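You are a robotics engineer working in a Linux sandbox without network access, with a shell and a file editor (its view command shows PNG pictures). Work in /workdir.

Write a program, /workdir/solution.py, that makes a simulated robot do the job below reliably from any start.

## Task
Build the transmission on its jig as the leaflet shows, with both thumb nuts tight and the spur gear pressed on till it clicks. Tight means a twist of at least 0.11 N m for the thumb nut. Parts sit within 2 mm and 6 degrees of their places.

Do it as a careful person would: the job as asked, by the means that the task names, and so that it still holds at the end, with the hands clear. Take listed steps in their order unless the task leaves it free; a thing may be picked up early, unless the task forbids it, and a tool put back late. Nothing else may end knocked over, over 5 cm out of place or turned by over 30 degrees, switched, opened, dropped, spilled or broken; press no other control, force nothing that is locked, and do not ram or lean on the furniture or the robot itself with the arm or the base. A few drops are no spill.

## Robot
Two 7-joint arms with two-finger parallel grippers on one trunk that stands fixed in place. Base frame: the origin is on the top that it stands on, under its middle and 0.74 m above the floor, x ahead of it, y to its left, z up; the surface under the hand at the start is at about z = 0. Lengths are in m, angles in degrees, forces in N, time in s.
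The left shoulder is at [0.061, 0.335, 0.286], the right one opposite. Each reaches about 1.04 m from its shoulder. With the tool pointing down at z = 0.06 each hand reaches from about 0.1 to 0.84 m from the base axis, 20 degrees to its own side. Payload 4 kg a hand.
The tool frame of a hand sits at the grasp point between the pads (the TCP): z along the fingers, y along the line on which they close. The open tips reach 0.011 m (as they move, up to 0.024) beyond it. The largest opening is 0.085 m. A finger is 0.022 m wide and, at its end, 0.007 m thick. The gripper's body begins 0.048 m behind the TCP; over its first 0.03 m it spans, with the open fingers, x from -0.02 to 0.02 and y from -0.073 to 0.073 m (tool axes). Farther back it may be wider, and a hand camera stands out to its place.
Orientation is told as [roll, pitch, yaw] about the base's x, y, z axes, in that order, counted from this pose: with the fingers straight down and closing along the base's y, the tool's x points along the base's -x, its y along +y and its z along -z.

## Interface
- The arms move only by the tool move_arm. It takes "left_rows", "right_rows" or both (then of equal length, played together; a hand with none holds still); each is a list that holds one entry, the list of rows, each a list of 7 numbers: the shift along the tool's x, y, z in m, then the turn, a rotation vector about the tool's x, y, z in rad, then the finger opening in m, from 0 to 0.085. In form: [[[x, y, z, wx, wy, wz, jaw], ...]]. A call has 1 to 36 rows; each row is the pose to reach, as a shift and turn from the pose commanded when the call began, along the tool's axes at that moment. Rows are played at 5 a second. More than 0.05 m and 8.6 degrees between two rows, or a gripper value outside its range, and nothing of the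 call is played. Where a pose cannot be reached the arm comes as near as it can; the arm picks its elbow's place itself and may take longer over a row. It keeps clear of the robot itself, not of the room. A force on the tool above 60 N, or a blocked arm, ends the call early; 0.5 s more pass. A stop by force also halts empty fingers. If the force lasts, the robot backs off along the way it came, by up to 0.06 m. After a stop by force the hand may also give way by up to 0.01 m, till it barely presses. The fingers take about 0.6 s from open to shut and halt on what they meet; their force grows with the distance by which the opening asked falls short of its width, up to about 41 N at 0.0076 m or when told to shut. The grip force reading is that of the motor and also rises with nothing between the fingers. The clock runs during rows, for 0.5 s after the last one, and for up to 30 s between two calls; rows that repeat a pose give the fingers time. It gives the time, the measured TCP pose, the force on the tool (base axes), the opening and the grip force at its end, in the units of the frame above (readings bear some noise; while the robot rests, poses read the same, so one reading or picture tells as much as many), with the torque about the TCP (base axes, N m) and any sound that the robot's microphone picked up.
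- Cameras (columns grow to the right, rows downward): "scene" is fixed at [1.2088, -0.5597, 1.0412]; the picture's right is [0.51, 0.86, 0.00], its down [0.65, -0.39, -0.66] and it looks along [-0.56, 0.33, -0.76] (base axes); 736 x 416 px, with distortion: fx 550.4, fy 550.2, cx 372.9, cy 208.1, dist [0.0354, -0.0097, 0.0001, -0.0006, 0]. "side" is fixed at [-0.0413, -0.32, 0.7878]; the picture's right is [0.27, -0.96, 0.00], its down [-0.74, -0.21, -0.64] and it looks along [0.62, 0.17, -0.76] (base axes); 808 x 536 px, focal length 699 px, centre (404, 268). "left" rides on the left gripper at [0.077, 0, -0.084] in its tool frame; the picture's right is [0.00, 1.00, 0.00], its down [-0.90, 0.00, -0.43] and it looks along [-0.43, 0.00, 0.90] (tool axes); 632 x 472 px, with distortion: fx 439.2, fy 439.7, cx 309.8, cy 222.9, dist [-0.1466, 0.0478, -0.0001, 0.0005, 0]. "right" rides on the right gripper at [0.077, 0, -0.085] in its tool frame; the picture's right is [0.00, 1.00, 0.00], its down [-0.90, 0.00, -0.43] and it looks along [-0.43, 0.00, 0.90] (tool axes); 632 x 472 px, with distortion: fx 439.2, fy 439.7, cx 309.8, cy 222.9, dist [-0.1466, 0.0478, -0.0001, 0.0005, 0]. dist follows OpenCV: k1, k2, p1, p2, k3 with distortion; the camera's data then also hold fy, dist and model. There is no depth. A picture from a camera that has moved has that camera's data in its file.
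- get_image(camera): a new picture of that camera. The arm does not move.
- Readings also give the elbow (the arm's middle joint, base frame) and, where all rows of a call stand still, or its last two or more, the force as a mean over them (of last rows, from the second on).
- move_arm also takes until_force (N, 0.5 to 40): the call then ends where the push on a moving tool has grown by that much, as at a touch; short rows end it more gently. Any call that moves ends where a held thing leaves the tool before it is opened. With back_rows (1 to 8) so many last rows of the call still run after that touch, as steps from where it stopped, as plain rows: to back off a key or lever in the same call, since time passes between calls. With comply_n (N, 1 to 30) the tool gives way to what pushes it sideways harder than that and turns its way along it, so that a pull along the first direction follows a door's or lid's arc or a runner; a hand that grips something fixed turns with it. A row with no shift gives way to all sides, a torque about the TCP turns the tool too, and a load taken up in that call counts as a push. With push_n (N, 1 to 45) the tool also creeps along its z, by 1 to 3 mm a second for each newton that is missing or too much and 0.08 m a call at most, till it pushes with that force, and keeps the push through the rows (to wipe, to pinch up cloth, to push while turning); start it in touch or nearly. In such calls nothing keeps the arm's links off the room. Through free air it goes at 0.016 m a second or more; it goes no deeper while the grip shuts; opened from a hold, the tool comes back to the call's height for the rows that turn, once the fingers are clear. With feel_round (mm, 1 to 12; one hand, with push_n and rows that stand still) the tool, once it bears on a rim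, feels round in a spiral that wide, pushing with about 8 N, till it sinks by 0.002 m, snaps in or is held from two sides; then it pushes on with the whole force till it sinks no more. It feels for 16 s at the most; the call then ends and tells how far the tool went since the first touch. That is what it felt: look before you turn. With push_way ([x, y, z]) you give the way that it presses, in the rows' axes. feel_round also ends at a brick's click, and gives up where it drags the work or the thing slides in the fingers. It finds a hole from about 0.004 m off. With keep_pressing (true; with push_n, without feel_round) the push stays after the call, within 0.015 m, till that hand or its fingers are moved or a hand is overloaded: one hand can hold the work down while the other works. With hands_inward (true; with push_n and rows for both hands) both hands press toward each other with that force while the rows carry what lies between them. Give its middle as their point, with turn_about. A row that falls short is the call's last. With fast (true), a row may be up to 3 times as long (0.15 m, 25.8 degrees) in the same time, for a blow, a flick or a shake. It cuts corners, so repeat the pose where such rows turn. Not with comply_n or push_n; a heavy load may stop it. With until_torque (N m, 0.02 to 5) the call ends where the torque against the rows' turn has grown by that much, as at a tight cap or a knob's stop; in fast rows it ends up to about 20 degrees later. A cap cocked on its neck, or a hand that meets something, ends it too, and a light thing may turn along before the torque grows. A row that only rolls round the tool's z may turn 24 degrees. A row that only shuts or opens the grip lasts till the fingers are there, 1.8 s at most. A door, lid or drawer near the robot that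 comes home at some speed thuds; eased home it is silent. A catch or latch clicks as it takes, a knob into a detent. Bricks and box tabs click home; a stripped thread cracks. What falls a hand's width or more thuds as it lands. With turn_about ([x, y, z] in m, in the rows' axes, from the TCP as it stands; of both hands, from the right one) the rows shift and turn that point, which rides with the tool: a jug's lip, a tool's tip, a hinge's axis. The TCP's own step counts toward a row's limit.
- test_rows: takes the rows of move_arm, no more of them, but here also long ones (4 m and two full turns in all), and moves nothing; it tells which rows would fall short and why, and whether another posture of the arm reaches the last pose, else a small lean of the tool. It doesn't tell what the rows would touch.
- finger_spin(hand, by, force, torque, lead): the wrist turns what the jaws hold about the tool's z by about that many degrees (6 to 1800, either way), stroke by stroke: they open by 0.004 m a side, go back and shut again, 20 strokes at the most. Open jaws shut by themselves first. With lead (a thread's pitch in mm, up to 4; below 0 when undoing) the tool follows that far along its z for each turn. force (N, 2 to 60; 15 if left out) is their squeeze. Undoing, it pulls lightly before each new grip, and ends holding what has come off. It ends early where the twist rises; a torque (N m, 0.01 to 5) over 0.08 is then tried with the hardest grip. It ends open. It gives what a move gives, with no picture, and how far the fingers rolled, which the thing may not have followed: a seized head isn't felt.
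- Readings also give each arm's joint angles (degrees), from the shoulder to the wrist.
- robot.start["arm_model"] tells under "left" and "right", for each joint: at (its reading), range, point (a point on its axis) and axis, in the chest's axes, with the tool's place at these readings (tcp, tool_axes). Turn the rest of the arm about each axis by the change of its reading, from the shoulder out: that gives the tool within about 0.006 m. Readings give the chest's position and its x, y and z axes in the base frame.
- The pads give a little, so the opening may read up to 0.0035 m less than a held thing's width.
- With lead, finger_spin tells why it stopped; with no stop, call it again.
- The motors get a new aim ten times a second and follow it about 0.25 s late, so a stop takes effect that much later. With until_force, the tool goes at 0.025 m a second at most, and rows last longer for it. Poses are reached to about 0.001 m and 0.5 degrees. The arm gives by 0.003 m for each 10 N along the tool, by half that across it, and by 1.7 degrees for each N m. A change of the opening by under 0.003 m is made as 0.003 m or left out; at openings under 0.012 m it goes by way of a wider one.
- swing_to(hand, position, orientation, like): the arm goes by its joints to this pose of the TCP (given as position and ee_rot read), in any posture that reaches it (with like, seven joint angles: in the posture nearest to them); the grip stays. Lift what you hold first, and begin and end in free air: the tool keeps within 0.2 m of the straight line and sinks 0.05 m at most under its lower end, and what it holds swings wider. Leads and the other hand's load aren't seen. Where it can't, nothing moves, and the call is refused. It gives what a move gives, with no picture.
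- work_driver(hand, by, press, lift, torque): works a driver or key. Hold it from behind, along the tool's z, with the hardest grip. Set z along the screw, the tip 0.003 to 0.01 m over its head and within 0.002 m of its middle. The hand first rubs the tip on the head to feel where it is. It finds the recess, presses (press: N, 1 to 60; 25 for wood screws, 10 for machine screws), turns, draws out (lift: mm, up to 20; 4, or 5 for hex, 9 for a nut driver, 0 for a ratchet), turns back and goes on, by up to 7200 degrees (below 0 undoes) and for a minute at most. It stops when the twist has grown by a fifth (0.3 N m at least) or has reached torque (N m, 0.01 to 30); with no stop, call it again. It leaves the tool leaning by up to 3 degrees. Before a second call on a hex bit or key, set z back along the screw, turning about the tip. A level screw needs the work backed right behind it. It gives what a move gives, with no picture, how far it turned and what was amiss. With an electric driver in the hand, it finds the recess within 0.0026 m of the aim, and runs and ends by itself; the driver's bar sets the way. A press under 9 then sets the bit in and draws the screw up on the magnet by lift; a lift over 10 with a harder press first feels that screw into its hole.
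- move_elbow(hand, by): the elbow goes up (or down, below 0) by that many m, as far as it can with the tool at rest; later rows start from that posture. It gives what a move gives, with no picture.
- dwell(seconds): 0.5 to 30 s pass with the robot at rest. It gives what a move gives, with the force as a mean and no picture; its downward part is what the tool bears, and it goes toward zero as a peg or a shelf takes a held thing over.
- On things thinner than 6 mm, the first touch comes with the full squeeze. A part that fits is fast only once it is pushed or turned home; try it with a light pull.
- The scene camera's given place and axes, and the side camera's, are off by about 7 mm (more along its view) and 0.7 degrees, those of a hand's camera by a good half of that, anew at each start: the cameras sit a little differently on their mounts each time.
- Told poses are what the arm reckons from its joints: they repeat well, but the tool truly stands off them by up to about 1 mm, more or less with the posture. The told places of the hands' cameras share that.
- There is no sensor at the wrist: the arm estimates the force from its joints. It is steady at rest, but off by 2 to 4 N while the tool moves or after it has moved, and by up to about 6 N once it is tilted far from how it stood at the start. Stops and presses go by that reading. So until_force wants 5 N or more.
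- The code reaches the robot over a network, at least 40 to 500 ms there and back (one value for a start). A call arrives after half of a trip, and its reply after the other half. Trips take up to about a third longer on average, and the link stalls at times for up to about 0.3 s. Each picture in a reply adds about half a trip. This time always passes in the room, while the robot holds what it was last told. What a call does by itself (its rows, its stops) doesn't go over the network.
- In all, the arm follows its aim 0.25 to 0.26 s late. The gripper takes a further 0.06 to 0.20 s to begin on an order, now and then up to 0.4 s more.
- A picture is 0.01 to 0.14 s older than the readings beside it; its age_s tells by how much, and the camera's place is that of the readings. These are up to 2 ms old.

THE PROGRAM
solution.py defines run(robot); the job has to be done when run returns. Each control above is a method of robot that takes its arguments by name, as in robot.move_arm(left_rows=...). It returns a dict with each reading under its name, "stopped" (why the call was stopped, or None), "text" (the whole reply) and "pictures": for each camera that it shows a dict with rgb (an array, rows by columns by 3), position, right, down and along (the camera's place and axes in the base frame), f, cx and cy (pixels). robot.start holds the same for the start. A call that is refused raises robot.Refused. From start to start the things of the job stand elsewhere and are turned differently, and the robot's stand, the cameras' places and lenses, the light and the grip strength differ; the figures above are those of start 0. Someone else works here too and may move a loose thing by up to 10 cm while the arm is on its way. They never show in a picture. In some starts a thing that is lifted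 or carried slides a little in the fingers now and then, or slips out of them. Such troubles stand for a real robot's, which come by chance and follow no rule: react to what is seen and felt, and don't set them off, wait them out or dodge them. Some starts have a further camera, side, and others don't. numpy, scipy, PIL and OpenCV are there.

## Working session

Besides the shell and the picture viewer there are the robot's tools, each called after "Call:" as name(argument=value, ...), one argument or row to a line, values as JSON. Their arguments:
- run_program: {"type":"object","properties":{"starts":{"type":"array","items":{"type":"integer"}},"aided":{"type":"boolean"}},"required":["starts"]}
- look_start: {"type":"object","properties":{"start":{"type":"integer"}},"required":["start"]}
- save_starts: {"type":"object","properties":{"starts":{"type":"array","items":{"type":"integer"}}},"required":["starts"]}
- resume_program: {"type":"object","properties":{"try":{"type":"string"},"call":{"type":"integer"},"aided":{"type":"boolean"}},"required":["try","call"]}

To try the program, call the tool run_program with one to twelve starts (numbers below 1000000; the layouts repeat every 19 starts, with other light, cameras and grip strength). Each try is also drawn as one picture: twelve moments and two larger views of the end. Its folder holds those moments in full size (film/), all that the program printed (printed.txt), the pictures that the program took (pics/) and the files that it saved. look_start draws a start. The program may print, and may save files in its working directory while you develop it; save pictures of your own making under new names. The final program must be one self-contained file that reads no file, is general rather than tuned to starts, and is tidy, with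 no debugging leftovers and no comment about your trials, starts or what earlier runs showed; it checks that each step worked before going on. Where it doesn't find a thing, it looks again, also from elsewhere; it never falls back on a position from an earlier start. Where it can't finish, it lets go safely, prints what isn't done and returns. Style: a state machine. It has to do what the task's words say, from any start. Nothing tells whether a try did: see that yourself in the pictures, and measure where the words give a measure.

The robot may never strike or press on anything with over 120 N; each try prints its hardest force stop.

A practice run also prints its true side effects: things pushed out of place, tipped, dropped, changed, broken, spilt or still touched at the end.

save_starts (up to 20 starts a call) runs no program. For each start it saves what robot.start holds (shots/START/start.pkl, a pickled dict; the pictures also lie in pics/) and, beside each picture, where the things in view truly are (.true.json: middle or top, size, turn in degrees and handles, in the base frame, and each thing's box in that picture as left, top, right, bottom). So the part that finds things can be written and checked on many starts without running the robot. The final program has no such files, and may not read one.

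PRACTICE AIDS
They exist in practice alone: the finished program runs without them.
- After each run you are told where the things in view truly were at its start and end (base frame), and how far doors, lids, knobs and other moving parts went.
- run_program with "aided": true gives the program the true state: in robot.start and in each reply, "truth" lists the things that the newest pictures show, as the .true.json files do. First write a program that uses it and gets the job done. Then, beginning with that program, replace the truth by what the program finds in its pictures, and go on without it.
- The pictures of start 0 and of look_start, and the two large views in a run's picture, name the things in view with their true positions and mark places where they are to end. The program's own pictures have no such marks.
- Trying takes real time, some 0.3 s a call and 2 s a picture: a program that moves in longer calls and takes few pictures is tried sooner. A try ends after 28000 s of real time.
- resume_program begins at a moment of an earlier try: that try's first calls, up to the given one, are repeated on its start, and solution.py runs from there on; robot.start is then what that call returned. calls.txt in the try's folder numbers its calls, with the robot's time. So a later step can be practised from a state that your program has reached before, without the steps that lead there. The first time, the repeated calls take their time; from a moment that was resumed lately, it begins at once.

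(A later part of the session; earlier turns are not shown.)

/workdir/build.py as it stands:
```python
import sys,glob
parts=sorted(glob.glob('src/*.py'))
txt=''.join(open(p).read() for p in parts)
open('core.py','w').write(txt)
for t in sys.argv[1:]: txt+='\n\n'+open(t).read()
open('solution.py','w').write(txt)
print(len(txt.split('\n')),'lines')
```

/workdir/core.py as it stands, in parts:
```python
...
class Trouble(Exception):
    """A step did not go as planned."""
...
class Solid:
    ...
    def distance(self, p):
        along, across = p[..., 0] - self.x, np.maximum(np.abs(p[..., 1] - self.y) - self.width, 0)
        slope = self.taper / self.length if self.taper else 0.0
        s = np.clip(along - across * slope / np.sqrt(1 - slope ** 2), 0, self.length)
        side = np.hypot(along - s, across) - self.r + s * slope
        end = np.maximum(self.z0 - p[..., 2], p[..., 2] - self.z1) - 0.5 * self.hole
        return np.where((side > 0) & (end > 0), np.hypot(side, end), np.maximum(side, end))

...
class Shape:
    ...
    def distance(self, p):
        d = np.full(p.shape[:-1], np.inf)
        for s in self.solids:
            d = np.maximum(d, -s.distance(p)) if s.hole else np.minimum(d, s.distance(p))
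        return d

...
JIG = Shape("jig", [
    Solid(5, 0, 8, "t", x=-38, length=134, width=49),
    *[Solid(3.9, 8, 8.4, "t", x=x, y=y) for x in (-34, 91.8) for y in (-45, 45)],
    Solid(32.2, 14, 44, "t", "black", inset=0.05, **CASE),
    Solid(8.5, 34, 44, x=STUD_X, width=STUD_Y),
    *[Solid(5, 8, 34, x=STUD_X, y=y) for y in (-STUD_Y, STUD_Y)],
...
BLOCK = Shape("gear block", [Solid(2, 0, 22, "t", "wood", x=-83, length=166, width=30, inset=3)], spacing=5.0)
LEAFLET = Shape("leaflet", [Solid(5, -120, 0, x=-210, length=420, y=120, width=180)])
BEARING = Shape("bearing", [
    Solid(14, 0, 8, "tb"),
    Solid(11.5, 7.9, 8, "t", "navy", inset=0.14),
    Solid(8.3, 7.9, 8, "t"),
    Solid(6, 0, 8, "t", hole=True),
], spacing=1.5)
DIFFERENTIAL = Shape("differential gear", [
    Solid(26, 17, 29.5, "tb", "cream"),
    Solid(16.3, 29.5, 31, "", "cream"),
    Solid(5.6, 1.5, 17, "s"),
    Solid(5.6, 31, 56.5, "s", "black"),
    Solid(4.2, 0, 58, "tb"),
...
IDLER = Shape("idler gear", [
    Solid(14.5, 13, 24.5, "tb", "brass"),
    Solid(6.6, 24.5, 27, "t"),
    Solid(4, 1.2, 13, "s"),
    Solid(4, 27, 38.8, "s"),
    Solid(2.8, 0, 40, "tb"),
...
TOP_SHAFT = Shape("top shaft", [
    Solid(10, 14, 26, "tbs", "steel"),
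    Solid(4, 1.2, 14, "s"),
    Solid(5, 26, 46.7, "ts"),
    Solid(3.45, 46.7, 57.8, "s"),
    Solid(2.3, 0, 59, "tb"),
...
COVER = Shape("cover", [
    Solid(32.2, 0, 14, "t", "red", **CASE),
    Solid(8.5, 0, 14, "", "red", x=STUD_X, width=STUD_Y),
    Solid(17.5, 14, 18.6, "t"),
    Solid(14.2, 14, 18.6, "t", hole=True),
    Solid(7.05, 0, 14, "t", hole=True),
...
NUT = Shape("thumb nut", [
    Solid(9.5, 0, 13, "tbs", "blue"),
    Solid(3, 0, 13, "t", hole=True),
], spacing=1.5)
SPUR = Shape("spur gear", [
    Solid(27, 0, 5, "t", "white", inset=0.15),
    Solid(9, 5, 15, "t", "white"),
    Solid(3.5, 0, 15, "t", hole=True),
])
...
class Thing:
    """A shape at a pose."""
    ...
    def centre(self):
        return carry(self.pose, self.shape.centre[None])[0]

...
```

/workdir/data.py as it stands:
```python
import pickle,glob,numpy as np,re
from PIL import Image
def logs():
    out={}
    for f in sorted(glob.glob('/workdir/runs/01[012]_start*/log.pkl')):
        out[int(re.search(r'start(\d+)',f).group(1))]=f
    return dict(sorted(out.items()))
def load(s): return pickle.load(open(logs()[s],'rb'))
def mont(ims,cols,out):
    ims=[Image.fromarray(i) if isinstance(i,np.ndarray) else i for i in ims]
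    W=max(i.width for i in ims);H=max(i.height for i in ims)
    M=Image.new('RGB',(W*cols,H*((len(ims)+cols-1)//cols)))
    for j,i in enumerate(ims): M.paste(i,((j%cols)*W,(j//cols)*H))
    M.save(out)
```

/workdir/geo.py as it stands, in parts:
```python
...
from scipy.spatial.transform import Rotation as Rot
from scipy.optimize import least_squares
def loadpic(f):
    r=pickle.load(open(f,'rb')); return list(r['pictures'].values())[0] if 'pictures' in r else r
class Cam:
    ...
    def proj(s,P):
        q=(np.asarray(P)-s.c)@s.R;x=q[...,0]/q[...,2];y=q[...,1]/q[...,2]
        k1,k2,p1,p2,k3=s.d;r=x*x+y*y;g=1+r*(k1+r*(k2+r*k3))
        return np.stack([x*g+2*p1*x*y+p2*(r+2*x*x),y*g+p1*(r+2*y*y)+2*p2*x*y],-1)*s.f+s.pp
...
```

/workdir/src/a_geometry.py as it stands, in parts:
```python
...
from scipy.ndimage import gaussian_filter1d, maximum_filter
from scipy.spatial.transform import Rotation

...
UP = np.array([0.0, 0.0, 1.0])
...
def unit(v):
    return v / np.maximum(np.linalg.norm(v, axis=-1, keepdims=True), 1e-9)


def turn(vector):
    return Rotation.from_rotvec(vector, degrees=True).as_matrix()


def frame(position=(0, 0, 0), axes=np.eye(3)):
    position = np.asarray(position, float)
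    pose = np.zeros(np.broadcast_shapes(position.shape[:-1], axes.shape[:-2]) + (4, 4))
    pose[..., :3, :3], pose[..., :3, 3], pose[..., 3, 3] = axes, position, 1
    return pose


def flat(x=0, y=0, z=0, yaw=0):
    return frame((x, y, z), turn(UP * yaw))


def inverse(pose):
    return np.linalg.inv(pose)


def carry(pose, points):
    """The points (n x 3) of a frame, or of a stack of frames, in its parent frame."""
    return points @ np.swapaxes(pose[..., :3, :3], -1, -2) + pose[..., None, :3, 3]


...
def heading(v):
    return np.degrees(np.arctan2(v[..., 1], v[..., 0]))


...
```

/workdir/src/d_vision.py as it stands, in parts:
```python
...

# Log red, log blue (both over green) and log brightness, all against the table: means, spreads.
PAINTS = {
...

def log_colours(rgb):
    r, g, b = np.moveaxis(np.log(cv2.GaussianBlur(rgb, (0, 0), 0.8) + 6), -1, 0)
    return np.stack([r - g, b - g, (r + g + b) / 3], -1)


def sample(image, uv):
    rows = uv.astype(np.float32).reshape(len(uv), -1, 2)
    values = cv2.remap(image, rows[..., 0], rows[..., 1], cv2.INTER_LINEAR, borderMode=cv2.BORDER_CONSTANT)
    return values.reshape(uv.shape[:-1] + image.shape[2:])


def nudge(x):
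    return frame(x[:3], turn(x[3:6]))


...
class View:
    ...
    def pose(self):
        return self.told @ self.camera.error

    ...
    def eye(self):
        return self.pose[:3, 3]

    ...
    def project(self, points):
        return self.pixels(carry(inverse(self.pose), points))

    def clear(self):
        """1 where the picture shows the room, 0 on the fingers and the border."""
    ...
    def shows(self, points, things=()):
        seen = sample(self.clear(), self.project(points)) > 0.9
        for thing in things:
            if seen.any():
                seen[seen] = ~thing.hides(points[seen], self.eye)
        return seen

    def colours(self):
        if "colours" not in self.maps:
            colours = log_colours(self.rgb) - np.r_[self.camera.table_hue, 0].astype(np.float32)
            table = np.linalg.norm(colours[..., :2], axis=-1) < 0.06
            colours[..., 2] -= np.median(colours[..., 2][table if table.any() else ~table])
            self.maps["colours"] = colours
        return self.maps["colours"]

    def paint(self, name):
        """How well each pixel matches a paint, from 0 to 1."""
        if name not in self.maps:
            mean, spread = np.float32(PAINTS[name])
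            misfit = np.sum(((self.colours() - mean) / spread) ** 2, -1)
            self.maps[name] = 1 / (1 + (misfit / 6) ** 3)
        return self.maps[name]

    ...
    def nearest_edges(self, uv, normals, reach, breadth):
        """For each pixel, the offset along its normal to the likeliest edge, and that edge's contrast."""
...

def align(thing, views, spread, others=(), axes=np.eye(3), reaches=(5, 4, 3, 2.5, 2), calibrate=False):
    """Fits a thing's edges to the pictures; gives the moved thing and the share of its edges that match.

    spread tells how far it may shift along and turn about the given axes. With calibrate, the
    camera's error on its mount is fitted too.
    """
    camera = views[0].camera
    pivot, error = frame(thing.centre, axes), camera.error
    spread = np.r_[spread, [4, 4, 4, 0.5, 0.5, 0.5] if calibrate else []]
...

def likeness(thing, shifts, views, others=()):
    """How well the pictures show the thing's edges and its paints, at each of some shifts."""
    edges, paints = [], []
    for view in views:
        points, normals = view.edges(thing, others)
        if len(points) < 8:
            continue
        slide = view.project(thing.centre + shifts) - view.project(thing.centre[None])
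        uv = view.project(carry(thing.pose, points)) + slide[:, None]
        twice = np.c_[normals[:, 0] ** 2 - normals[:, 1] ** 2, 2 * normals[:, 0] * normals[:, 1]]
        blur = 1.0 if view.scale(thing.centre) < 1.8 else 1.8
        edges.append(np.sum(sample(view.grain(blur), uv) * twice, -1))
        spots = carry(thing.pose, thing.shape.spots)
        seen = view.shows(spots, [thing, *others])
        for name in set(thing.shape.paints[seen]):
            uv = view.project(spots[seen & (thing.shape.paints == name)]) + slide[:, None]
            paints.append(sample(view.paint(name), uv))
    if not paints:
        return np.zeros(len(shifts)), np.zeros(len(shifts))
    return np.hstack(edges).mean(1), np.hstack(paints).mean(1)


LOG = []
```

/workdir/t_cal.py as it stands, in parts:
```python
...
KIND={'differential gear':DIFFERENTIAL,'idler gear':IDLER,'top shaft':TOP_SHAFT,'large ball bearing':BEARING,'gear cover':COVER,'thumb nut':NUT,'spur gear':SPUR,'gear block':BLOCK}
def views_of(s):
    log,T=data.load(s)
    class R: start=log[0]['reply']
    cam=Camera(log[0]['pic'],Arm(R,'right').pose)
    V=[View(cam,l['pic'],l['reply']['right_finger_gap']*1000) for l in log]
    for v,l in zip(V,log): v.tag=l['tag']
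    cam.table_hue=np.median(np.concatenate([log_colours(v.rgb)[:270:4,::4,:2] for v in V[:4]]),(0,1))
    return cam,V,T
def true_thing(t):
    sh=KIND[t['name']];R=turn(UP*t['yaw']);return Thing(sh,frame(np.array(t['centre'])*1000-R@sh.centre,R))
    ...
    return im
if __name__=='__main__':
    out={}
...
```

View /workdir/v/a.png

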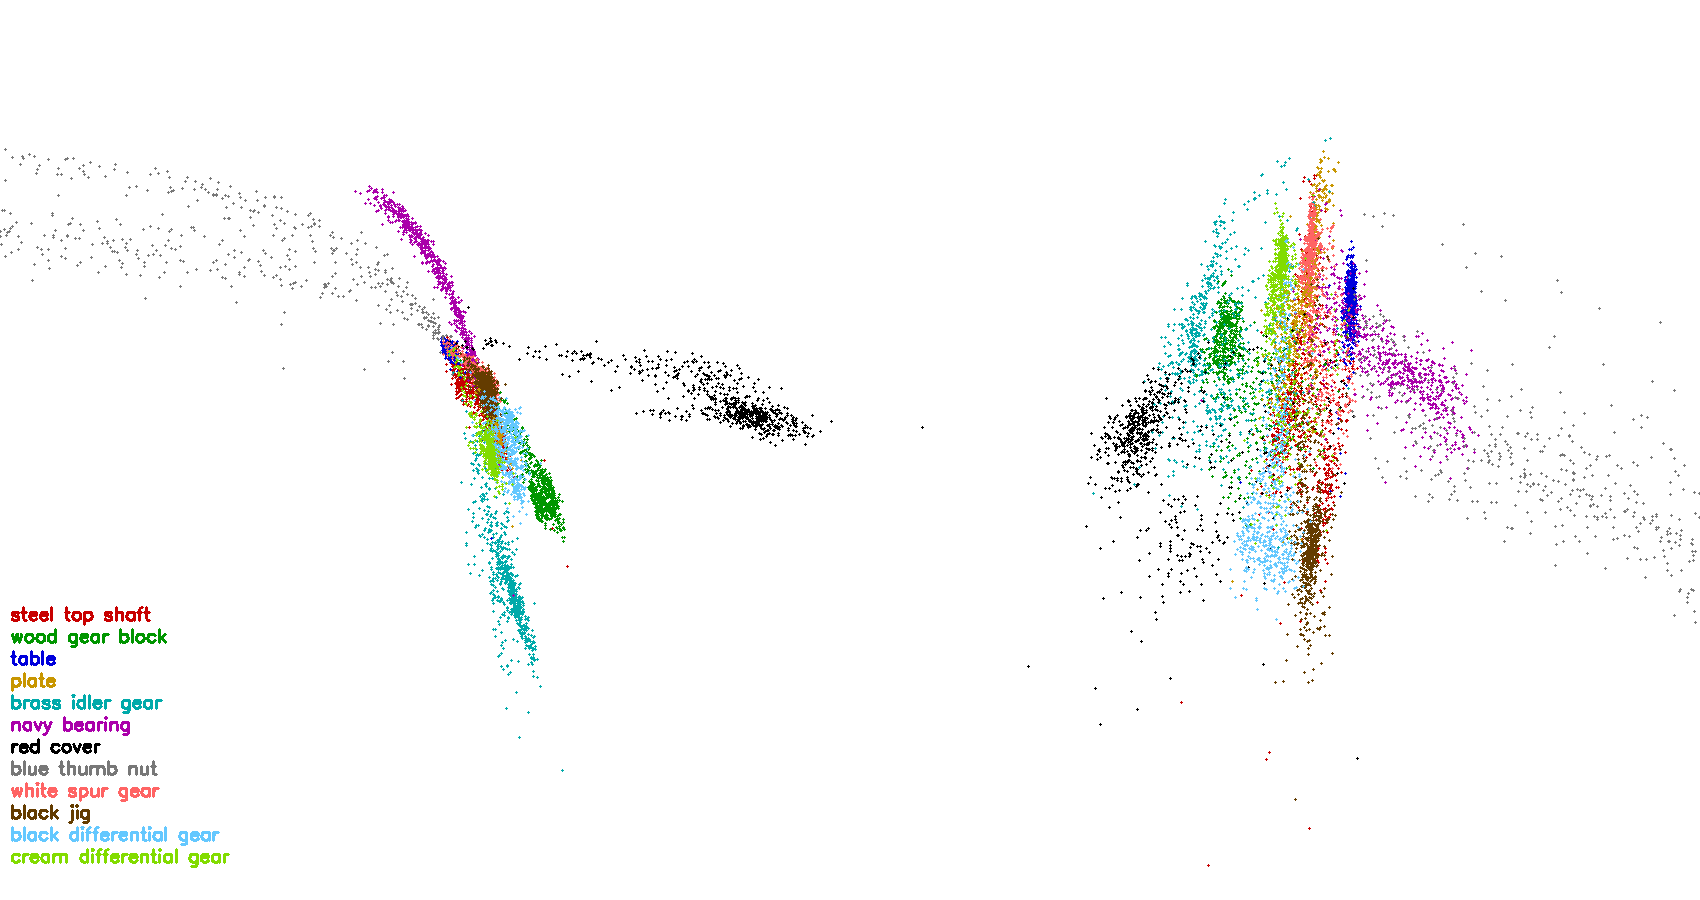

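```bash
cd /workdir; python3 - <<'E'
import re
p='src/d_vision.py';s=open(p).read()
a=s.index('# Log red');b=s.index('def log_colours')
s=s[:a]+'''# Lowest and highest log red and log blue (over green) and log brightness, against the table's.
PAINTS = {
    "table": ((-0.05, -0.05, -1.0), (0.05, 0.05, 1.0)),
    "steel": ((0.05, -0.33, -1.3), (0.25, -0.03, 2.0)),
    "white": ((0.07, -0.18, -0.2), (0.2, -0.02, 2.0)),
    "paper": ((0.07, -0.25, -0.5), (0.25, -0.02, 2.0)),
    "black": ((0.02, -0.42, -4.0), (0.3, -0.01, -0.7)),
    "cream": ((0.08, -0.4, -0.5), (0.21, -0.19, 2.0)),
    "brass": ((0.03, -2.0, -2.0), (0.34, -0.42, 2.0)),
    "wood": ((0.25, -0.52, -1.0), (0.46, -0.24, 1.0)),
    "red": ((0.5, -0.4, -3.0), (3.0, 0.15, 1.0)),
    "blue": ((-5.0, 0.02, -3.0), (-0.38, 0.8, 1.0)),
    "navy": ((-0.38, 0.06, -1.5), (0.12, 0.6, 1.0)),
}


'''+s[b:]
a=s.index('        """How well each pixel matches');b=s.index('        return self.maps[name]')
s=s[:a]+'''        """1 where the picture has a paint, 0 elsewhere."""
        if name not in self.maps:
            self.maps[name] = cv2.inRange(self.colours(), *PAINTS[name]).astype(np.float32) / 255
'''+s[b:]
a=s.index('def align(');b=s.index('def likeness')
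s=s[:a]+'''def align(thing, views, spread, others=(), axes=np.eye(3), reaches=(4, 3, 2.5, 2, 2)):
    """Fits a thing's edges to the pictures; gives the moved thing and the share of its edges that match.

    spread tells how far it may shift along, and turn about, the given axes.
    """
    pivot, spread, x = frame(thing.centre, axes), np.array(spread, float), np.zeros(6)
    local = inverse(pivot) @ thing.pose
    for reach in reaches:
        now = Thing(thing.shape, pivot @ nudge(x) @ local)
        trials = np.array([pivot @ nudge(x + 0.01 * step) @ local for step in np.eye(6)])
        normal, pull, matches = np.diag(spread ** -2), -x / spread ** 2, []
        for view in views:
            points, normals = view.edges(now, others)
            if len(points) < 8:
                continue
            uv, scale = view.project(carry(now.pose, points)), view.scale(now.centre)
            offset, contrast = view.nearest_edges(uv, normals, reach, max(1.0, 1.1 * scale))
            slopes = np.sum((view.project(carry(trials, points)) - uv) * normals, -1) / 0.01
            weight = np.clip(contrast / 8 - 0.15, 0, 1) / (1 + (3 * offset / reach) ** 2)
            normal += (slopes * weight) @ slopes.T
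            pull += (slopes * weight) @ offset
            matches.append((np.abs(offset) < 0.7 + 0.3 * scale) & (contrast > 2.5))
            LOG.append((view, uv, offset, contrast, view.source, normals, scale))
        x += np.linalg.solve(normal, pull)
    return Thing(thing.shape, pivot @ nudge(x) @ local), np.concatenate(matches).mean() if matches else 0.0


'''+s[b:]
open(p,'w').write(s)
p='src/a_geometry.py';s=open(p).read()
s=s.replace('from scipy.spatial','from scipy.optimize import least_squares\nfrom scipy.spatial');open(p,'w').write(s)
E
cat > src/e_scene.py <<'E'

# ---------------------------------------------------------------- finding things

CELL = 4.0
GRID = np.stack(np.meshgrid(np.arange(110, 1010, CELL), np.arange(-364, 260, CELL), [0.0]), -1)[:, :, 0]
LEAFLET_SLOPE = 63.0
WIDE_REACHES = (12, 9, 7, 5, 4, 3, 2.5, 2)

# The tilts in which a thing comes to rest, and the yaws in which it looks different.
TILTS = {BEARING: (0, 90), DIFFERENTIAL: (0, 41, 128), IDLER: (0, 49, 127), TOP_SHAFT: (0, 96),
         COVER: (0,), NUT: (0, 90), SPUR: (0,), BLOCK: (0,), JIG: (0,)}
YAWS = {JIG: range(0, 360, 10), COVER: range(0, 360, 10), BLOCK: range(0, 180, 6)}


def square(half, step, axes=np.eye(3)[:2]):
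    ticks = np.arange(-half, half + 0.01, step)
    return np.stack(np.meshgrid(ticks, ticks), -1).reshape(-1, 2) @ axes


def resting(shape, axes, spot):
    """The thing turned by axes, with its middle over a spot and its lowest point at the spot's height."""
    middle = axes @ shape.centre
    return Thing(shape, frame(spot - [middle[0], middle[1], (shape.hull @ axes[2]).min()], axes))


def from_above(views, paint, heights):
    """For each cell of the grid, the share of the pictures that show a paint at its height."""
    points = GRID + np.asarray(heights)[..., None] * UP
    found, seen = np.zeros((2,) + GRID.shape[:2])
    for view in views:
        uv = view.project(points)
        weight = sample(view.clear(), uv)
        found, seen = found + weight * sample(view.paint(paint), uv), seen + weight
    return found / np.maximum(seen, 0.5)


def calibrate(jig, views):
    """Finds the camera's error on its mount, and the jig, from pictures taken round the jig."""
    camera, sights = views[0].camera, []
    for view in views:
        tries = []
        for nearer in (-8, 0, 8):
            shifts = square(9, 1.5) + nearer * unit(view.eye - jig.centre)
            start = Thing(JIG, frame(shifts[likeness(jig, shifts, [view])[0].argmax()]) @ jig.pose)
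            tries.append(align(start, [view], [8, 8, 8, 0.7, 0.7, 2], reaches=(6, 5, 4, 3, 2.5, 2, 2)))
        seen, match = max(tries, key=lambda t: t[1])
        if match > 0.65:
            sights.append((view.told, carry(inverse(view.pose) @ seen.pose, JIG.points[::10])))
    if len(sights) < 3:
        raise Trouble("the jig shows in too few pictures")

    def misfit(x):
        points = carry(flat(x[6], x[7], 0, x[8]), JIG.points[::10])
        apart = np.ravel([carry(told @ nudge(x), seen) - points for told, seen in sights])
        return np.r_[apart / np.sqrt(len(points)) / 0.3, x[:6] / [3, 3, 6, 0.4, 0.4, 0.4]]

    x = least_squares(misfit, np.r_[np.zeros(6), jig.pose[:2, 3], heading(jig.pose[:3, 0])]).x
    camera.error = nudge(x)
    LOG.append((len(sights), np.sqrt((misfit(x)[:-6] ** 2).sum() / len(sights)) * 0.3))
    return Thing(JIG, flat(x[6], x[7], 0, x[8]))


def find_leaflet(views):
    """The leaflet, from the line along which its paper meets the table."""
    paper = from_above(views, "paper", 2.0).astype(np.float32)
    paper[GRID[..., 1] < 0] = 0
    best = (0.3, None)
    for yaw in np.arange(-40, 40.1, 1.0):
        turned = carry(flat(560, 120, 0, yaw), GRID - [560, -50, 0])
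        strip = cv2.blur(sample(paper, (turned - GRID[0, 0])[..., :2] / CELL), (int(420 / CELL), 2),
                         borderType=cv2.BORDER_CONSTANT)
        step = strip[2:] - strip[:-2]
        row, column = np.unravel_index(step.argmax(), step.shape)
        if step[row, column] > best[0]:
            foot = (turned[row, column] + turned[row + 1, column]) / 2
            best = step[row, column], flat(*foot, yaw) @ frame(axes=turn([LEAFLET_SLOPE, 0, 0]))
    return None if best[1] is None else Thing(LEAFLET, best[1])


class Scene:
    """What is known to stand on the table."""

    def __init__(self):
        self.things = []

    def near(self, point, reach, but=()):
        return [t for t in self.things if t not in but and np.linalg.norm(t.centre - point) < reach + t.shape.radius]

    def floor(self, points):
        """The height of what lies under points."""
        height = np.zeros(points.shape[:-1])
        for thing in self.things:
            if thing.shape in (JIG, BLOCK, COVER) and thing.tilt < 5:
                for level in sorted({s.z0 if s.hole else s.z1 for s in thing.shape.solids}):
                    z = thing.pose[2, 3] + level
                    under = thing.distance(points * [1, 1, 0] + (z - 0.7) * UP) < 0
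                    height = np.where(under, np.maximum(height, z), height)
        return height

    def seeds(self, shape, views, count):
        """The spots that most look like the shape's paint."""
        paint = shape.paints[0]
        lift = shape.spots[shape.paints == paint, 2].mean()
        floor = self.floor(GRID)
        found = from_above(views, paint, floor + lift)
        for thing in self.things:
            found[thing.distance(GRID + (floor + lift)[..., None] * UP) < 1] = 0
            if thing.shape is LEAFLET:
                found[thing.distance(GRID + 5 * UP) < 4] = 0
        size = 0.45 * shape.radius / CELL
        found = cv2.GaussianBlur(found, (0, 0), size) - 0.6 * cv2.GaussianBlur(found, (0, 0), 3 * size)
        seeds = []
        while len(seeds) < count and found.max() > 0.02:
            seeds.append(GRID[np.unravel_index(found.argmax(), found.shape)])
            found[np.abs(GRID - seeds[-1]).max(-1) < max(17, shape.radius / 2)] = 0
        return seeds

    def settle(self, thing, views, but=()):
        """Fits a resting thing to the pictures; gives it and how sure that is, from 0 to 1."""
        others = self.near(thing.centre, 80, but)
        large = thing.shape in YAWS
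        spread = [6, 6, 0.2, 0.15, 0.15, 6 if large else 0.01] if thing.tilt < 3 else [6, 6, 1, 6, 6, 8]
        thing, match = align(thing, views, spread, others, reaches=WIDE_REACHES if large else (5, 4, 3, 2.5, 2, 2))
        edges, paints = likeness(thing, np.zeros((1, 3)), views, others)
        LOG.append((match, edges[0], paints[0]))
        return thing, match * min(1, paints[0] / 0.5) * min(1, max(edges[0], 0) / 0.15)

    def guesses(self, shape, tilt, seed, views):
        """The likeliest pose round a seed for each level and yaw, with its score."""
        shifts = square(max(12, shape.radius // 4), 1.5 if shape.radius < 40 else 3)
        others = self.near(seed, 80)
        levels = self.floor(seed + shifts)
        for level in np.unique(levels):
            if np.mean(levels == level) > 0.08:
                for yaw in range(0, 360, 15) if tilt else YAWS.get(shape, [0]):
                    thing = resting(shape, turn(UP * yaw) @ turn([0, tilt, 0]), seed + level * UP)
                    edges, paints = likeness(thing, shifts, views, others)
                    scores = (2 * edges + paints) - (levels != level)
                    yield scores.max(), Thing(shape, frame(shifts[scores.argmax()]) @ thing.pose)

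    def find(self, shape, views, seeds=None):
        """The best match for the shape in the pictures that is no known thing, and how sure it is."""
        if seeds is None:
            seeds = self.seeds(shape, views, 30 if shape is TOP_SHAFT else 2 if shape in YAWS else 6)
        best = None, 0.0
        for tilt in TILTS[shape]:
            guesses = []
            for seed in seeds[:3] if tilt else seeds:
                showing = [v for v in views if v.shows(np.array([seed + shape.centre[2] * UP]))[0]]
                showing.sort(key=lambda v: -v.scale(seed))
                guesses += [(*g, showing[:5]) for g in self.guesses(shape, tilt, seed, showing[:2 if tilt else 4])]
            for _, guess, showing in sorted(guesses, key=lambda g: -g[0])[:4]:
                thing, sure = self.settle(guess, showing)
                overlap = min([t.distance(carry(thing.pose, shape.hull)).min() for t in self.things], default=0)
                twin = any(t.shape is shape and np.linalg.norm(t.centre - thing.centre) < 8 for t in self.things)
                if overlap > -3 and not twin and sure > best[1]:
                    best = thing, sure
            if best[1] > 0.75:
                break
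        return best

E
python3 build.py; cat > t_find.py <<'E'
from t_cal import *
import sys
np.set_printoptions(suppress=True,precision=2,linewidth=170)
NAME={v:k for k,v in KIND.items()}
def one(s):
    cam,V,T=views_of(s);t0=time.time();sc=Scene();out=''
    J,q=sc.find(JIG,V[:5]);out+=f'{s}: jig0 {J.pose[:2,3]} {q:.2f} '
    J=calibrate(J,[V[2]]+V[5:9]);out+=f'{J.pose[:2,3]} {heading(J.pose[:3,0]):.2f} n,rms {np.array(core.LOG[-1])} cam {cam.error[:3,3]} t{time.time()-t0:.1f}';sc.things.append(J)
    L=find_leaflet(V[:9]);t=[t for t in T if t['name']=='leaflet'][0]
    if L: sc.things.append(L);out+=f" leaf {carry(inverse(flat(*(np.array(t['centre'][:2])*1000),0,t['yaw'])),L.pose[None,:3,3])[0,:2]} {heading(L.pose[:3,0])-t['yaw']:.0f}"
    out+='\n   '
    for sh in (BLOCK,COVER,SPUR,DIFFERENTIAL,IDLER,NUT,NUT,BEARING,BEARING,TOP_SHAFT):
        th,q=sc.find(sh,V[:9])
        if th is None: out+=f' {sh.name[:5]} NONE';continue
        t=min([t for t in T if t['name']==NAME[sh]],key=lambda t:np.linalg.norm(np.array(t['centre'])*1000-th.centre));e=np.linalg.norm(np.array(t['centre'])*1000-th.centre)
        out+=f" {sh.name[:5]} {q:.2f} {e:.1f}{'!!' if e>2.5 or abs(th.tilt-t['tilt'])>4 else ''}"+(f"(t{th.tilt:.0f})" if th.tilt>2 else '');sc.things.append(th)
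    pickle.dump(([(t.shape.name,t.pose) for t in sc.things],cam.error),open(f'v/scene{s}.pkl','wb'))
    return out+f' t{time.time()-t0:.0f}'
if __name__=='__main__':
    from multiprocessing import Pool
    cv2.setNumThreads(1)
    with Pool(2) as p:
        for o in p.imap(one,[int(a) for a in sys.argv[1:]] or list(data.logs())): print(o,flush=True)
E
OMP_NUM_THREADS=1 python3 t_find.py
```

```text
773 lines
0: jig0 [506.56 -67.79] 0.54 [513.45 -69.65] -0.24 n,rms [5.   0.34] cam [-1.68  3.78 -3.18] t8.2 leaf [  1.13 -95.47] -0
    gear  0.92 0.6 cover 0.96 1.9 spur  0.92 0.9 diffe 0.92 0.7(t42) idler 0.78 0.6 thumb 0.80 0.8 thumb 0.78 1.2 beari 0.97 0.5 beari 0.93 1.0 top s 0.40 137.5!!(t98) t24
1: jig0 [518.69 -72.78] 0.84 [515.37 -71.68] -0.01 n,rms [5.   0.55] cam [ 1.28 -1.57 -4.65] t7.9 leaf [  2.13 -98.13] 0
    gear  0.94 2.9!! cover 0.92 2.1 spur  0.92 2.5!! diffe 0.75 2.2 idler 0.87 2.0 thumb 0.71 2.7!! thumb 0.67 2.0 beari 0.89 2.9!! beari 0.86 2.4 top s 0.46 406.2!!(t86) t26
2: jig0 [512.59 -75.08] 0.89 [512.76 -70.74] 0.02 n,rms [5.   0.28] cam [2.87 0.75 0.24] t8.0 leaf [ -1.04 -96.21] 0
    gear  0.98 1.3 cover 0.91 1.7 spur  1.00 2.6!! diffe 0.76 1.7 idler 0.77 1.1 thumb 0.74 1.9 thumb 0.73 1.9 beari 0.97 1.7 beari 0.97 1.8 top s 0.41 637.4!!(t91) t27
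3: jig0 [564.35 -71.4 ] 0.82 [563.57 -70.2 ] -0.29 n,rms [5.   0.28] cam [ 0.74 -2.79  1.11] t8.9 leaf [  4.4  -94.73] 0
    gear  0.81 0.3 cover 0.79 1.7 spur  0.76 1.1 diffe 0.70 1.1 idler 0.74 0.8 thumb 0.65 0.9 thumb 0.64 1.1 beari 0.97 0.5 beari 0.97 0.7 top s 0.35 174.5!!(t93) t32
4: jig0 [513.05 -74.57] 0.57 [513.21 -69.47] 0.13 n,rms [5.   0.59] cam [ 4.86 -0.75 -7.79] t8.4 leaf [  1.57 -93.85] 1
    gear  0.92 1.2 cover 0.94 1.9 spur  1.00 1.2 diffe 0.84 1.0(t42) idler 0.86 1.2 thumb 0.86 1.5 thumb 0.78 1.0 beari 0.97 1.3 beari 0.96 1.4 top s 0.48 455.4!!(t94) t28
5: jig0 [509.99 -66.95] 0.65 [514.27 -69.48] -0.50 n,rms [5.   0.53] cam [-3.2   3.27 -2.08] t8.0 leaf [  5.35 -94.28] 0
    gear  0.57 1.1 cover 0.69 1.2 spur  0.88 1.6 diffe 0.87 1.7 idler 0.69 1.4 thumb 0.60 0.6 thumb 0.58 0.9 beari 0.93 1.3 beari 0.83 0.8 top s 0.68 1.5 t28
6: jig0 [513.71 -74.11] 0.72 [513.79 -68.89] -0.13 n,rms [5.  0.5] cam [ 4.1  -0.43 -0.72] t8.4 leaf [  7.72 -95.47] 1
    gear  0.97 0.9 cover 0.83 1.9 spur  0.95 1.5 diffe 0.93 0.9(t42) idler 0.77 2.2 thumb 0.77 1.4 thumb 0.71 1.5 beari 0.96 1.6 beari 0.81 1.5 top s 0.39 147.4!!(t101) t27
7: jig0 [515.37 -74.27] 0.90 [514.43 -71.54] -0.27 n,rms [5.   0.49] cam [ 2.23 -2.32  0.32] t8.7 leaf [  6.53 -97.  ] 0
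    gear  0.80 1.9 cover 0.86 2.9!! spur  NONE diffe 0.75 1.3 idler 0.73 0.8 thumb 0.70 1.5 thumb 0.67 2.0 beari 0.87 2.2 beari 0.84 2.2 top s 0.28 224.4!!(t100) t28
8: jig0 [516.48 -68.06] 0.87 [513.64 -70.41] 0.09 n,rms [5.   0.26] cam [-0.75 -1.5   2.32] t8.3 leaf [  0.51 -96.55] -0
    gear  0.94 1.3 cover 0.88 1.1 spur  0.98 1.2 diffe 0.73 0.9 idler 0.80 0.6(t49) thumb 0.80 1.2 thumb 0.75 0.9 beari 0.90 0.5 beari 0.85 0.5 top s 0.44 475.9!!(t92) t29
9: jig0 [514.02 -70.61] 0.87 [515.05 -70.22] -0.08 n,rms [5.   0.43] cam [ 1.14  0.81 -1.6 ] t8.5 leaf [  4.82 -94.41] 0
    gear  0.93 1.6 cover 0.89 1.5 spur  0.96 2.1 diffe 0.85 0.7 idler 0.78 7.1!!(t125) thumb 0.79 1.2 thumb 0.75 1.5 beari 0.93 1.2 beari 0.92 2.0 top s 0.42 371.9!!(t93) t27
10: jig0 [512.06 -73.67] 0.50 [514.71 -70.36] -0.08 n,rms [5.   0.36] cam [0.11 0.67 9.46] t8.2 leaf [  4. -98.] 0
    gear  0.97 1.1 cover 0.91 1.1 spur  0.63 1.1 diffe 0.82 0.5 idler 0.76 1.3 thumb 0.76 1.4 thumb 0.68 1.2 beari 0.93 1.5 beari 0.93 1.0 top s 0.77 0.7 t23multiprocessing.pool.RemoteTraceback: 
"""
Traceback (most recent call last):
  File "/workdir/t_find.py", line 8, in one
    J=calibrate(J,[V[2]]+V[5:9]);out+=f'{J.pose[:2,3]} {heading(J.pose[:3,0]):.2f} n,rms {np.array(core.LOG[-1])} cam {cam.error[:3,3]} t{time.time()-t0:.1f}';sc.things.append(J)
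  File "/workdir/core.py", line 661, in calibrate
    raise Trouble("the jig shows in too few pictures")
core.Trouble: the jig shows in too few pictures
"""

The above exception was the direct cause of the following exception:

Traceback (most recent call last):
  File "/workdir/t_find.py", line 23, in <module>
    for o in p.imap(one,[int(a) for a in sys.argv[1:]] or list(data.logs())): print(o,flush=True)
             ~~~~~~^^^^^^^^^^^^^^^^^^^^^^^^^^^^^^^^^^^^^^^^^^^^^^^^^^^^^^^^^
core.Trouble: the jig shows in too few pictures
```

```bash
cd /workdir; cat > t_edge.py <<'E'
from t_cal import *
import os
np.set_printoptions(suppress=True,precision=2,linewidth=170)
S={}
for s in data.logs():
    if not os.path.exists(f'v/scene{s}.pkl'): continue
    cam,V,T=views_of(s);th,cam.error=pickle.load(open(f'v/scene{s}.pkl','rb'));J=Thing(JIG,th[0][1])
    th=[true_thing(t) for t in T if t['name'] in KIND and t['tilt']==0]+[J]
    for t in th:
        others=[o for o in th if o is not t and np.linalg.norm(o.centre-t.centre)<140]
        for v in V:
            if not v.shows(t.centre[None])[0] or v.scale(t.centre)<1.1: continue
            sh=square(3,1);e,p=likeness(t,sh,[v],others);t2=Thing(t.shape,frame(sh[(e+.3*p).argmax()])@t.pose)
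            core.LOG.clear();t2,m=align(t2,[v],[3,3,.3,.1,.1,1 if t.shape in YAWS else .01],others,reaches=(3,2.5,2.5))
            if not core.LOG: continue
            _,uv,off,con,src,n,sc=core.LOG[-1];P,_=v.edges(t2,others)
            if len(P)!=len(src): continue
            for k in set(src):
                so=t.shape.solids[k%100]
                for lab,mk in ((('s',src==k),) if k>=100 else (('t',(src==k)&(P[:,2]==so.z1)),('b',(src==k)&(P[:,2]==so.z0)))):
                    if not mk.any(): continue
                    W=carry(t2.pose,P[mk]);out=P[mk]-np.c_[so.x+np.clip(P[mk,0]-so.x,0,so.length),np.clip(P[mk,1],so.y-so.width,so.y+so.width),P[mk,2]]
                    d=v.project(carry(t2.pose,P[mk]+.1*unit(out)))-v.project(W);g=(d*n[mk]).sum(1)*10
                    S.setdefault((t.shape.name,int(k%100),lab,so.r),[]).append(np.c_[off[mk]/g,con[mk],0*g+sc,np.abs(off[mk])<.7+.3*sc])
for k in sorted(S):
    a=np.concatenate(S[k]);o=f'{k[0][:8]:8s} {k[1]:2d}{k[2]} r{k[3]:5.2f} '
    for mk in (a[:,2]<1.8,a[:,2]>=1.8):
        b=a[mk]
        if len(b)>5: q=np.percentile(b[b[:,1]>2.5,0],[25,50,75]);o+=f'| n{len(b):5d} dr {q[1]:5.2f} iqr {q[2]-q[0]:.2f} con {np.median(b[:,1]):4.1f} match {np.mean(b[:,3]*(b[:,1]>2.5)):.2f} '
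    print(o)
E
OMP_NUM_THREADS=1 python3 t_edge.py
```

```text
bearing   0b r14.00 | n 2072 dr -0.15 iqr 0.58 con 15.2 match 0.75 | n  981 dr -0.13 iqr 0.47 con  9.6 match 0.70 
bearing   0t r14.00 | n 3765 dr -0.02 iqr 0.28 con 27.8 match 0.96 | n 2055 dr -0.14 iqr 0.19 con 29.9 match 0.99 
bearing   1t r11.50 | n 3157 dr  0.18 iqr 0.24 con 36.0 match 0.99 | n 1728 dr  0.27 iqr 0.19 con 39.4 match 0.99 
bearing   2t r 8.30 | n 2278 dr -0.05 iqr 0.23 con 36.0 match 1.00 | n 1247 dr -0.16 iqr 0.15 con 39.6 match 1.00 
bearing   3t r 6.00 | n 1688 dr -0.17 iqr 0.24 con 46.6 match 0.99 | n  919 dr -0.06 iqr 0.18 con 50.6 match 1.00 
cover     0t r32.20 | n 3061 dr -0.12 iqr 0.33 con 28.6 match 0.98 | n 1259 dr -0.11 iqr 0.27 con 23.2 match 0.96 
cover     2t r17.50 | n 1454 dr  0.07 iqr 0.41 con 13.9 match 0.86 | n  540 dr  0.14 iqr 0.32 con 10.6 match 0.91 
cover     3t r14.20 | n 1179 dr  0.24 iqr 0.49 con 22.1 match 0.90 | n  440 dr  0.17 iqr 0.56 con 19.5 match 0.77 
cover     4t r 7.05 | n  579 dr -0.08 iqr 0.33 con 32.2 match 1.00 | n  220 dr  0.03 iqr 0.30 con 21.4 match 0.96 
cover     5t r 4.57 | n  413 dr -0.12 iqr 0.29 con 42.6 match 1.00 | n  140 dr -0.04 iqr 0.21 con 32.4 match 1.00 
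cover     6t r 5.63 | n  430 dr -0.16 iqr 0.26 con 41.3 match 1.00 | n  170 dr -0.08 iqr 0.30 con 32.0 match 0.99 
cover     7t r 3.05 | n  283 dr -0.19 iqr 0.35 con 47.5 match 0.98 | n  140 dr -0.09 iqr 0.29 con 40.6 match 1.00 
cover     8t r 3.05 | n  365 dr -0.25 iqr 0.39 con 47.3 match 0.99 | n  140 dr -0.06 iqr 0.26 con 38.3 match 1.00 
differen  0b r26.00 | n  678 dr -0.34 iqr 1.12 con 16.9 match 0.62 | n  579 dr  0.02 iqr 0.78 con  9.0 match 0.68 
differen  0t r26.00 | n 1307 dr -0.32 iqr 0.69 con 31.6 match 0.82 | n 1188 dr -0.32 iqr 0.90 con 19.9 match 0.58 
differen  3s r 5.60 | n  439 dr -0.12 iqr 0.22 con 67.8 match 0.94 | n  501 dr -0.04 iqr 0.31 con 55.8 match 0.92 
differen  4b r 4.20 | n   12 dr -0.70 iqr 2.20 con 18.3 match 0.58 
differen  4t r 4.20 | n  196 dr  0.19 iqr 0.82 con 46.6 match 0.74 | n  212 dr  0.03 iqr 0.54 con 27.2 match 0.66 
gear blo  0t r 2.00 | n 2843 dr -0.14 iqr 0.34 con 21.4 match 0.97 | n  519 dr -0.10 iqr 0.29 con 19.0 match 0.95 
idler ge  0b r14.50 | n  866 dr  0.24 iqr 0.87 con 16.6 match 0.68 | n  481 dr  0.10 iqr 0.91 con  9.7 match 0.65 
idler ge  0t r14.50 | n 1666 dr  0.07 iqr 0.56 con 23.6 match 0.87 | n  956 dr -0.13 iqr 0.59 con 15.1 match 0.83 
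idler ge  1t r 6.60 | n  649 dr -0.06 iqr 0.92 con 13.7 match 0.69 | n  347 dr -0.03 iqr 0.49 con 13.6 match 0.90 
idler ge  2s r 4.00 | n    6 dr  0.06 iqr 0.54 con 16.6 match 1.00 
idler ge  3s r 4.00 | n  388 dr -0.14 iqr 0.32 con 35.6 match 0.94 | n  224 dr -0.14 iqr 0.34 con 22.5 match 0.91 
idler ge  4b r 2.80 | n   34 dr -0.06 iqr 0.53 con 15.0 match 0.88 
idler ge  4t r 2.80 | n  389 dr -0.03 iqr 0.70 con 25.5 match 0.80 | n  224 dr -0.22 iqr 0.42 con 20.2 match 0.82 
jig       0t r 5.00 | n 3729 dr  0.09 iqr 0.33 con 33.5 match 0.93 | n 5984 dr  0.07 iqr 0.30 con 32.3 match 0.91 
jig       1t r 3.90 | n  357 dr -0.03 iqr 0.27 con 52.4 match 0.96 | n  554 dr -0.09 iqr 0.24 con 55.0 match 0.96 
jig       2t r 3.90 | n  352 dr -0.01 iqr 0.28 con 60.7 match 0.98 | n  547 dr -0.06 iqr 0.29 con 50.9 match 0.95 
jig       3t r 3.90 | n  320 dr -0.04 iqr 0.27 con 42.2 match 0.97 | n  586 dr -0.10 iqr 0.25 con 42.7 match 0.95 
jig       4t r 3.90 | n  317 dr -0.01 iqr 0.29 con 36.8 match 0.98 | n  565 dr -0.08 iqr 0.31 con 43.7 match 0.96 
jig       5t r32.20 | n 2052 dr -0.00 iqr 0.27 con 47.1 match 0.90 | n 3521 dr -0.02 iqr 0.27 con 44.7 match 0.93 
jig       9s r 2.50 | n  630 dr  0.09 iqr 0.31 con 27.8 match 0.94 | n  922 dr -0.02 iqr 0.30 con 25.6 match 0.93 
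jig      10s r 2.50 | n  660 dr  0.05 iqr 0.32 con 29.2 match 0.88 | n  991 dr -0.05 iqr 0.59 con 31.7 match 0.80 
jig      12t r14.60 | n  766 dr  0.11 iqr 0.45 con  7.9 match 0.93 | n 1284 dr  0.01 iqr 0.33 con  9.7 match 0.96 
jig      13t r 8.10 | n  411 dr -0.12 iqr 0.43 con 17.8 match 0.89 | n  694 dr -0.03 iqr 0.33 con 14.1 match 0.90 
jig      14t r 4.30 | n  347 dr  0.04 iqr 0.32 con 17.2 match 0.96 | n  663 dr  0.02 iqr 0.26 con 16.4 match 0.93 
jig      15t r 4.30 | n  327 dr  0.04 iqr 0.42 con 14.8 match 0.91 | n  630 dr -0.03 iqr 0.43 con 15.0 match 0.93 
spur gea  0t r27.00 | n 1949 dr -0.37 iqr 0.23 con 45.1 match 1.00 | n  971 dr -0.35 iqr 0.18 con 39.9 match 0.95 
spur gea  1t r 9.00 | n  666 dr -0.10 iqr 0.48 con 29.7 match 0.87 | n  336 dr -0.07 iqr 0.50 con 21.6 match 0.86 
spur gea  2t r 3.50 | n  332 dr -0.09 iqr 0.45 con 80.4 match 0.99 | n  168 dr  0.03 iqr 0.46 con 63.0 match 1.00 
thumb nu  0b r 9.50 | n 2080 dr -0.68 iqr 1.13 con 18.9 match 0.43 | n  764 dr -0.55 iqr 1.02 con 11.0 match 0.42 
thumb nu  0s r 9.50 | n 1285 dr -0.36 iqr 0.36 con 27.8 match 0.91 | n  490 dr -0.30 iqr 0.40 con 19.2 match 0.83 
thumb nu  0t r 9.50 | n 3643 dr -0.40 iqr 0.47 con 29.8 match 0.82 | n 1437 dr -0.40 iqr 0.49 con 23.5 match 0.69 
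thumb nu  1t r 3.00 | n 1341 dr -0.32 iqr 0.55 con 36.4 match 0.89 | n  518 dr -0.19 iqr 0.66 con 23.8 match 0.78 
top shaf  0b r10.00 | n  819 dr  0.39 iqr 0.51 con 19.8 match 0.79 | n  596 dr  0.29 iqr 0.67 con 11.8 match 0.69 
top shaf  0s r10.00 | n  473 dr  0.52 iqr 0.34 con 33.8 match 0.79 | n  336 dr  0.50 iqr 0.37 con 23.7 match 0.59 
top shaf  0t r10.00 | n 1278 dr -0.07 iqr 0.92 con 22.0 match 0.79 | n  971 dr -0.00 iqr 0.90 con 17.4 match 0.66 
top shaf  1s r 4.00 | n   48 dr -0.11 iqr 0.94 con  9.7 match 0.67 | n    8 dr  0.03 iqr 0.42 con 11.7 match 1.00 
top shaf  2s r 5.00 | n  872 dr -0.10 iqr 0.46 con 18.2 match 0.86 | n  650 dr -0.12 iqr 0.43 con 16.7 match 0.87 
top shaf  2t r 5.00 | n  577 dr -0.30 iqr 0.74 con 17.1 match 0.71 | n  435 dr -0.29 iqr 0.61 con 14.6 match 0.65 
top shaf  3s r 3.45 | n  399 dr -0.08 iqr 0.41 con 20.4 match 0.86 | n  298 dr -0.06 iqr 0.45 con 15.5 match 0.84 
top shaf  4b r 2.30 | n   82 dr  0.17 iqr 0.82 con 10.2 match 0.79 | n   20 dr  0.17 iqr 0.71 con  6.0 match 0.45 
top shaf  4t r 2.30 | n  494 dr -0.13 iqr 0.43 con 20.3 match 0.88 | n  383 dr -0.16 iqr 0.41 con 20.8 match 0.85 
```

```bash
cd /workdir; python3 - <<'E'
from data import *
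from geo import Cam,loadpic
import cv2
ims=[]
def crop(pic,c,h,S=330):
    uv=Cam(pic).proj(np.array(c));im=cv2.resize(cv2.getRectSubPix(pic['rgb'],(2*h,2*h),tuple(map(float,uv))),(S,S),interpolation=cv2.INTER_CUBIC);return (255*(im/255)**.6).astype(np.uint8)
ims.append(crop(loadpic('runs/007_start7/nut0_pre.pkl'),[.467,.017,.007],55))
ims.append(crop(loadpic('runs/007_start7/nut1_pre.pkl'),[.4,-.111,.007],55))
for n in 'abc':
    p=loadpic(f'runs/008_start7/{n}.pkl');ims.append(crop(p,[.55,-.07,.065],150))
mont(ims,5,'v/a.png')
E
```

```text
(no output)
```

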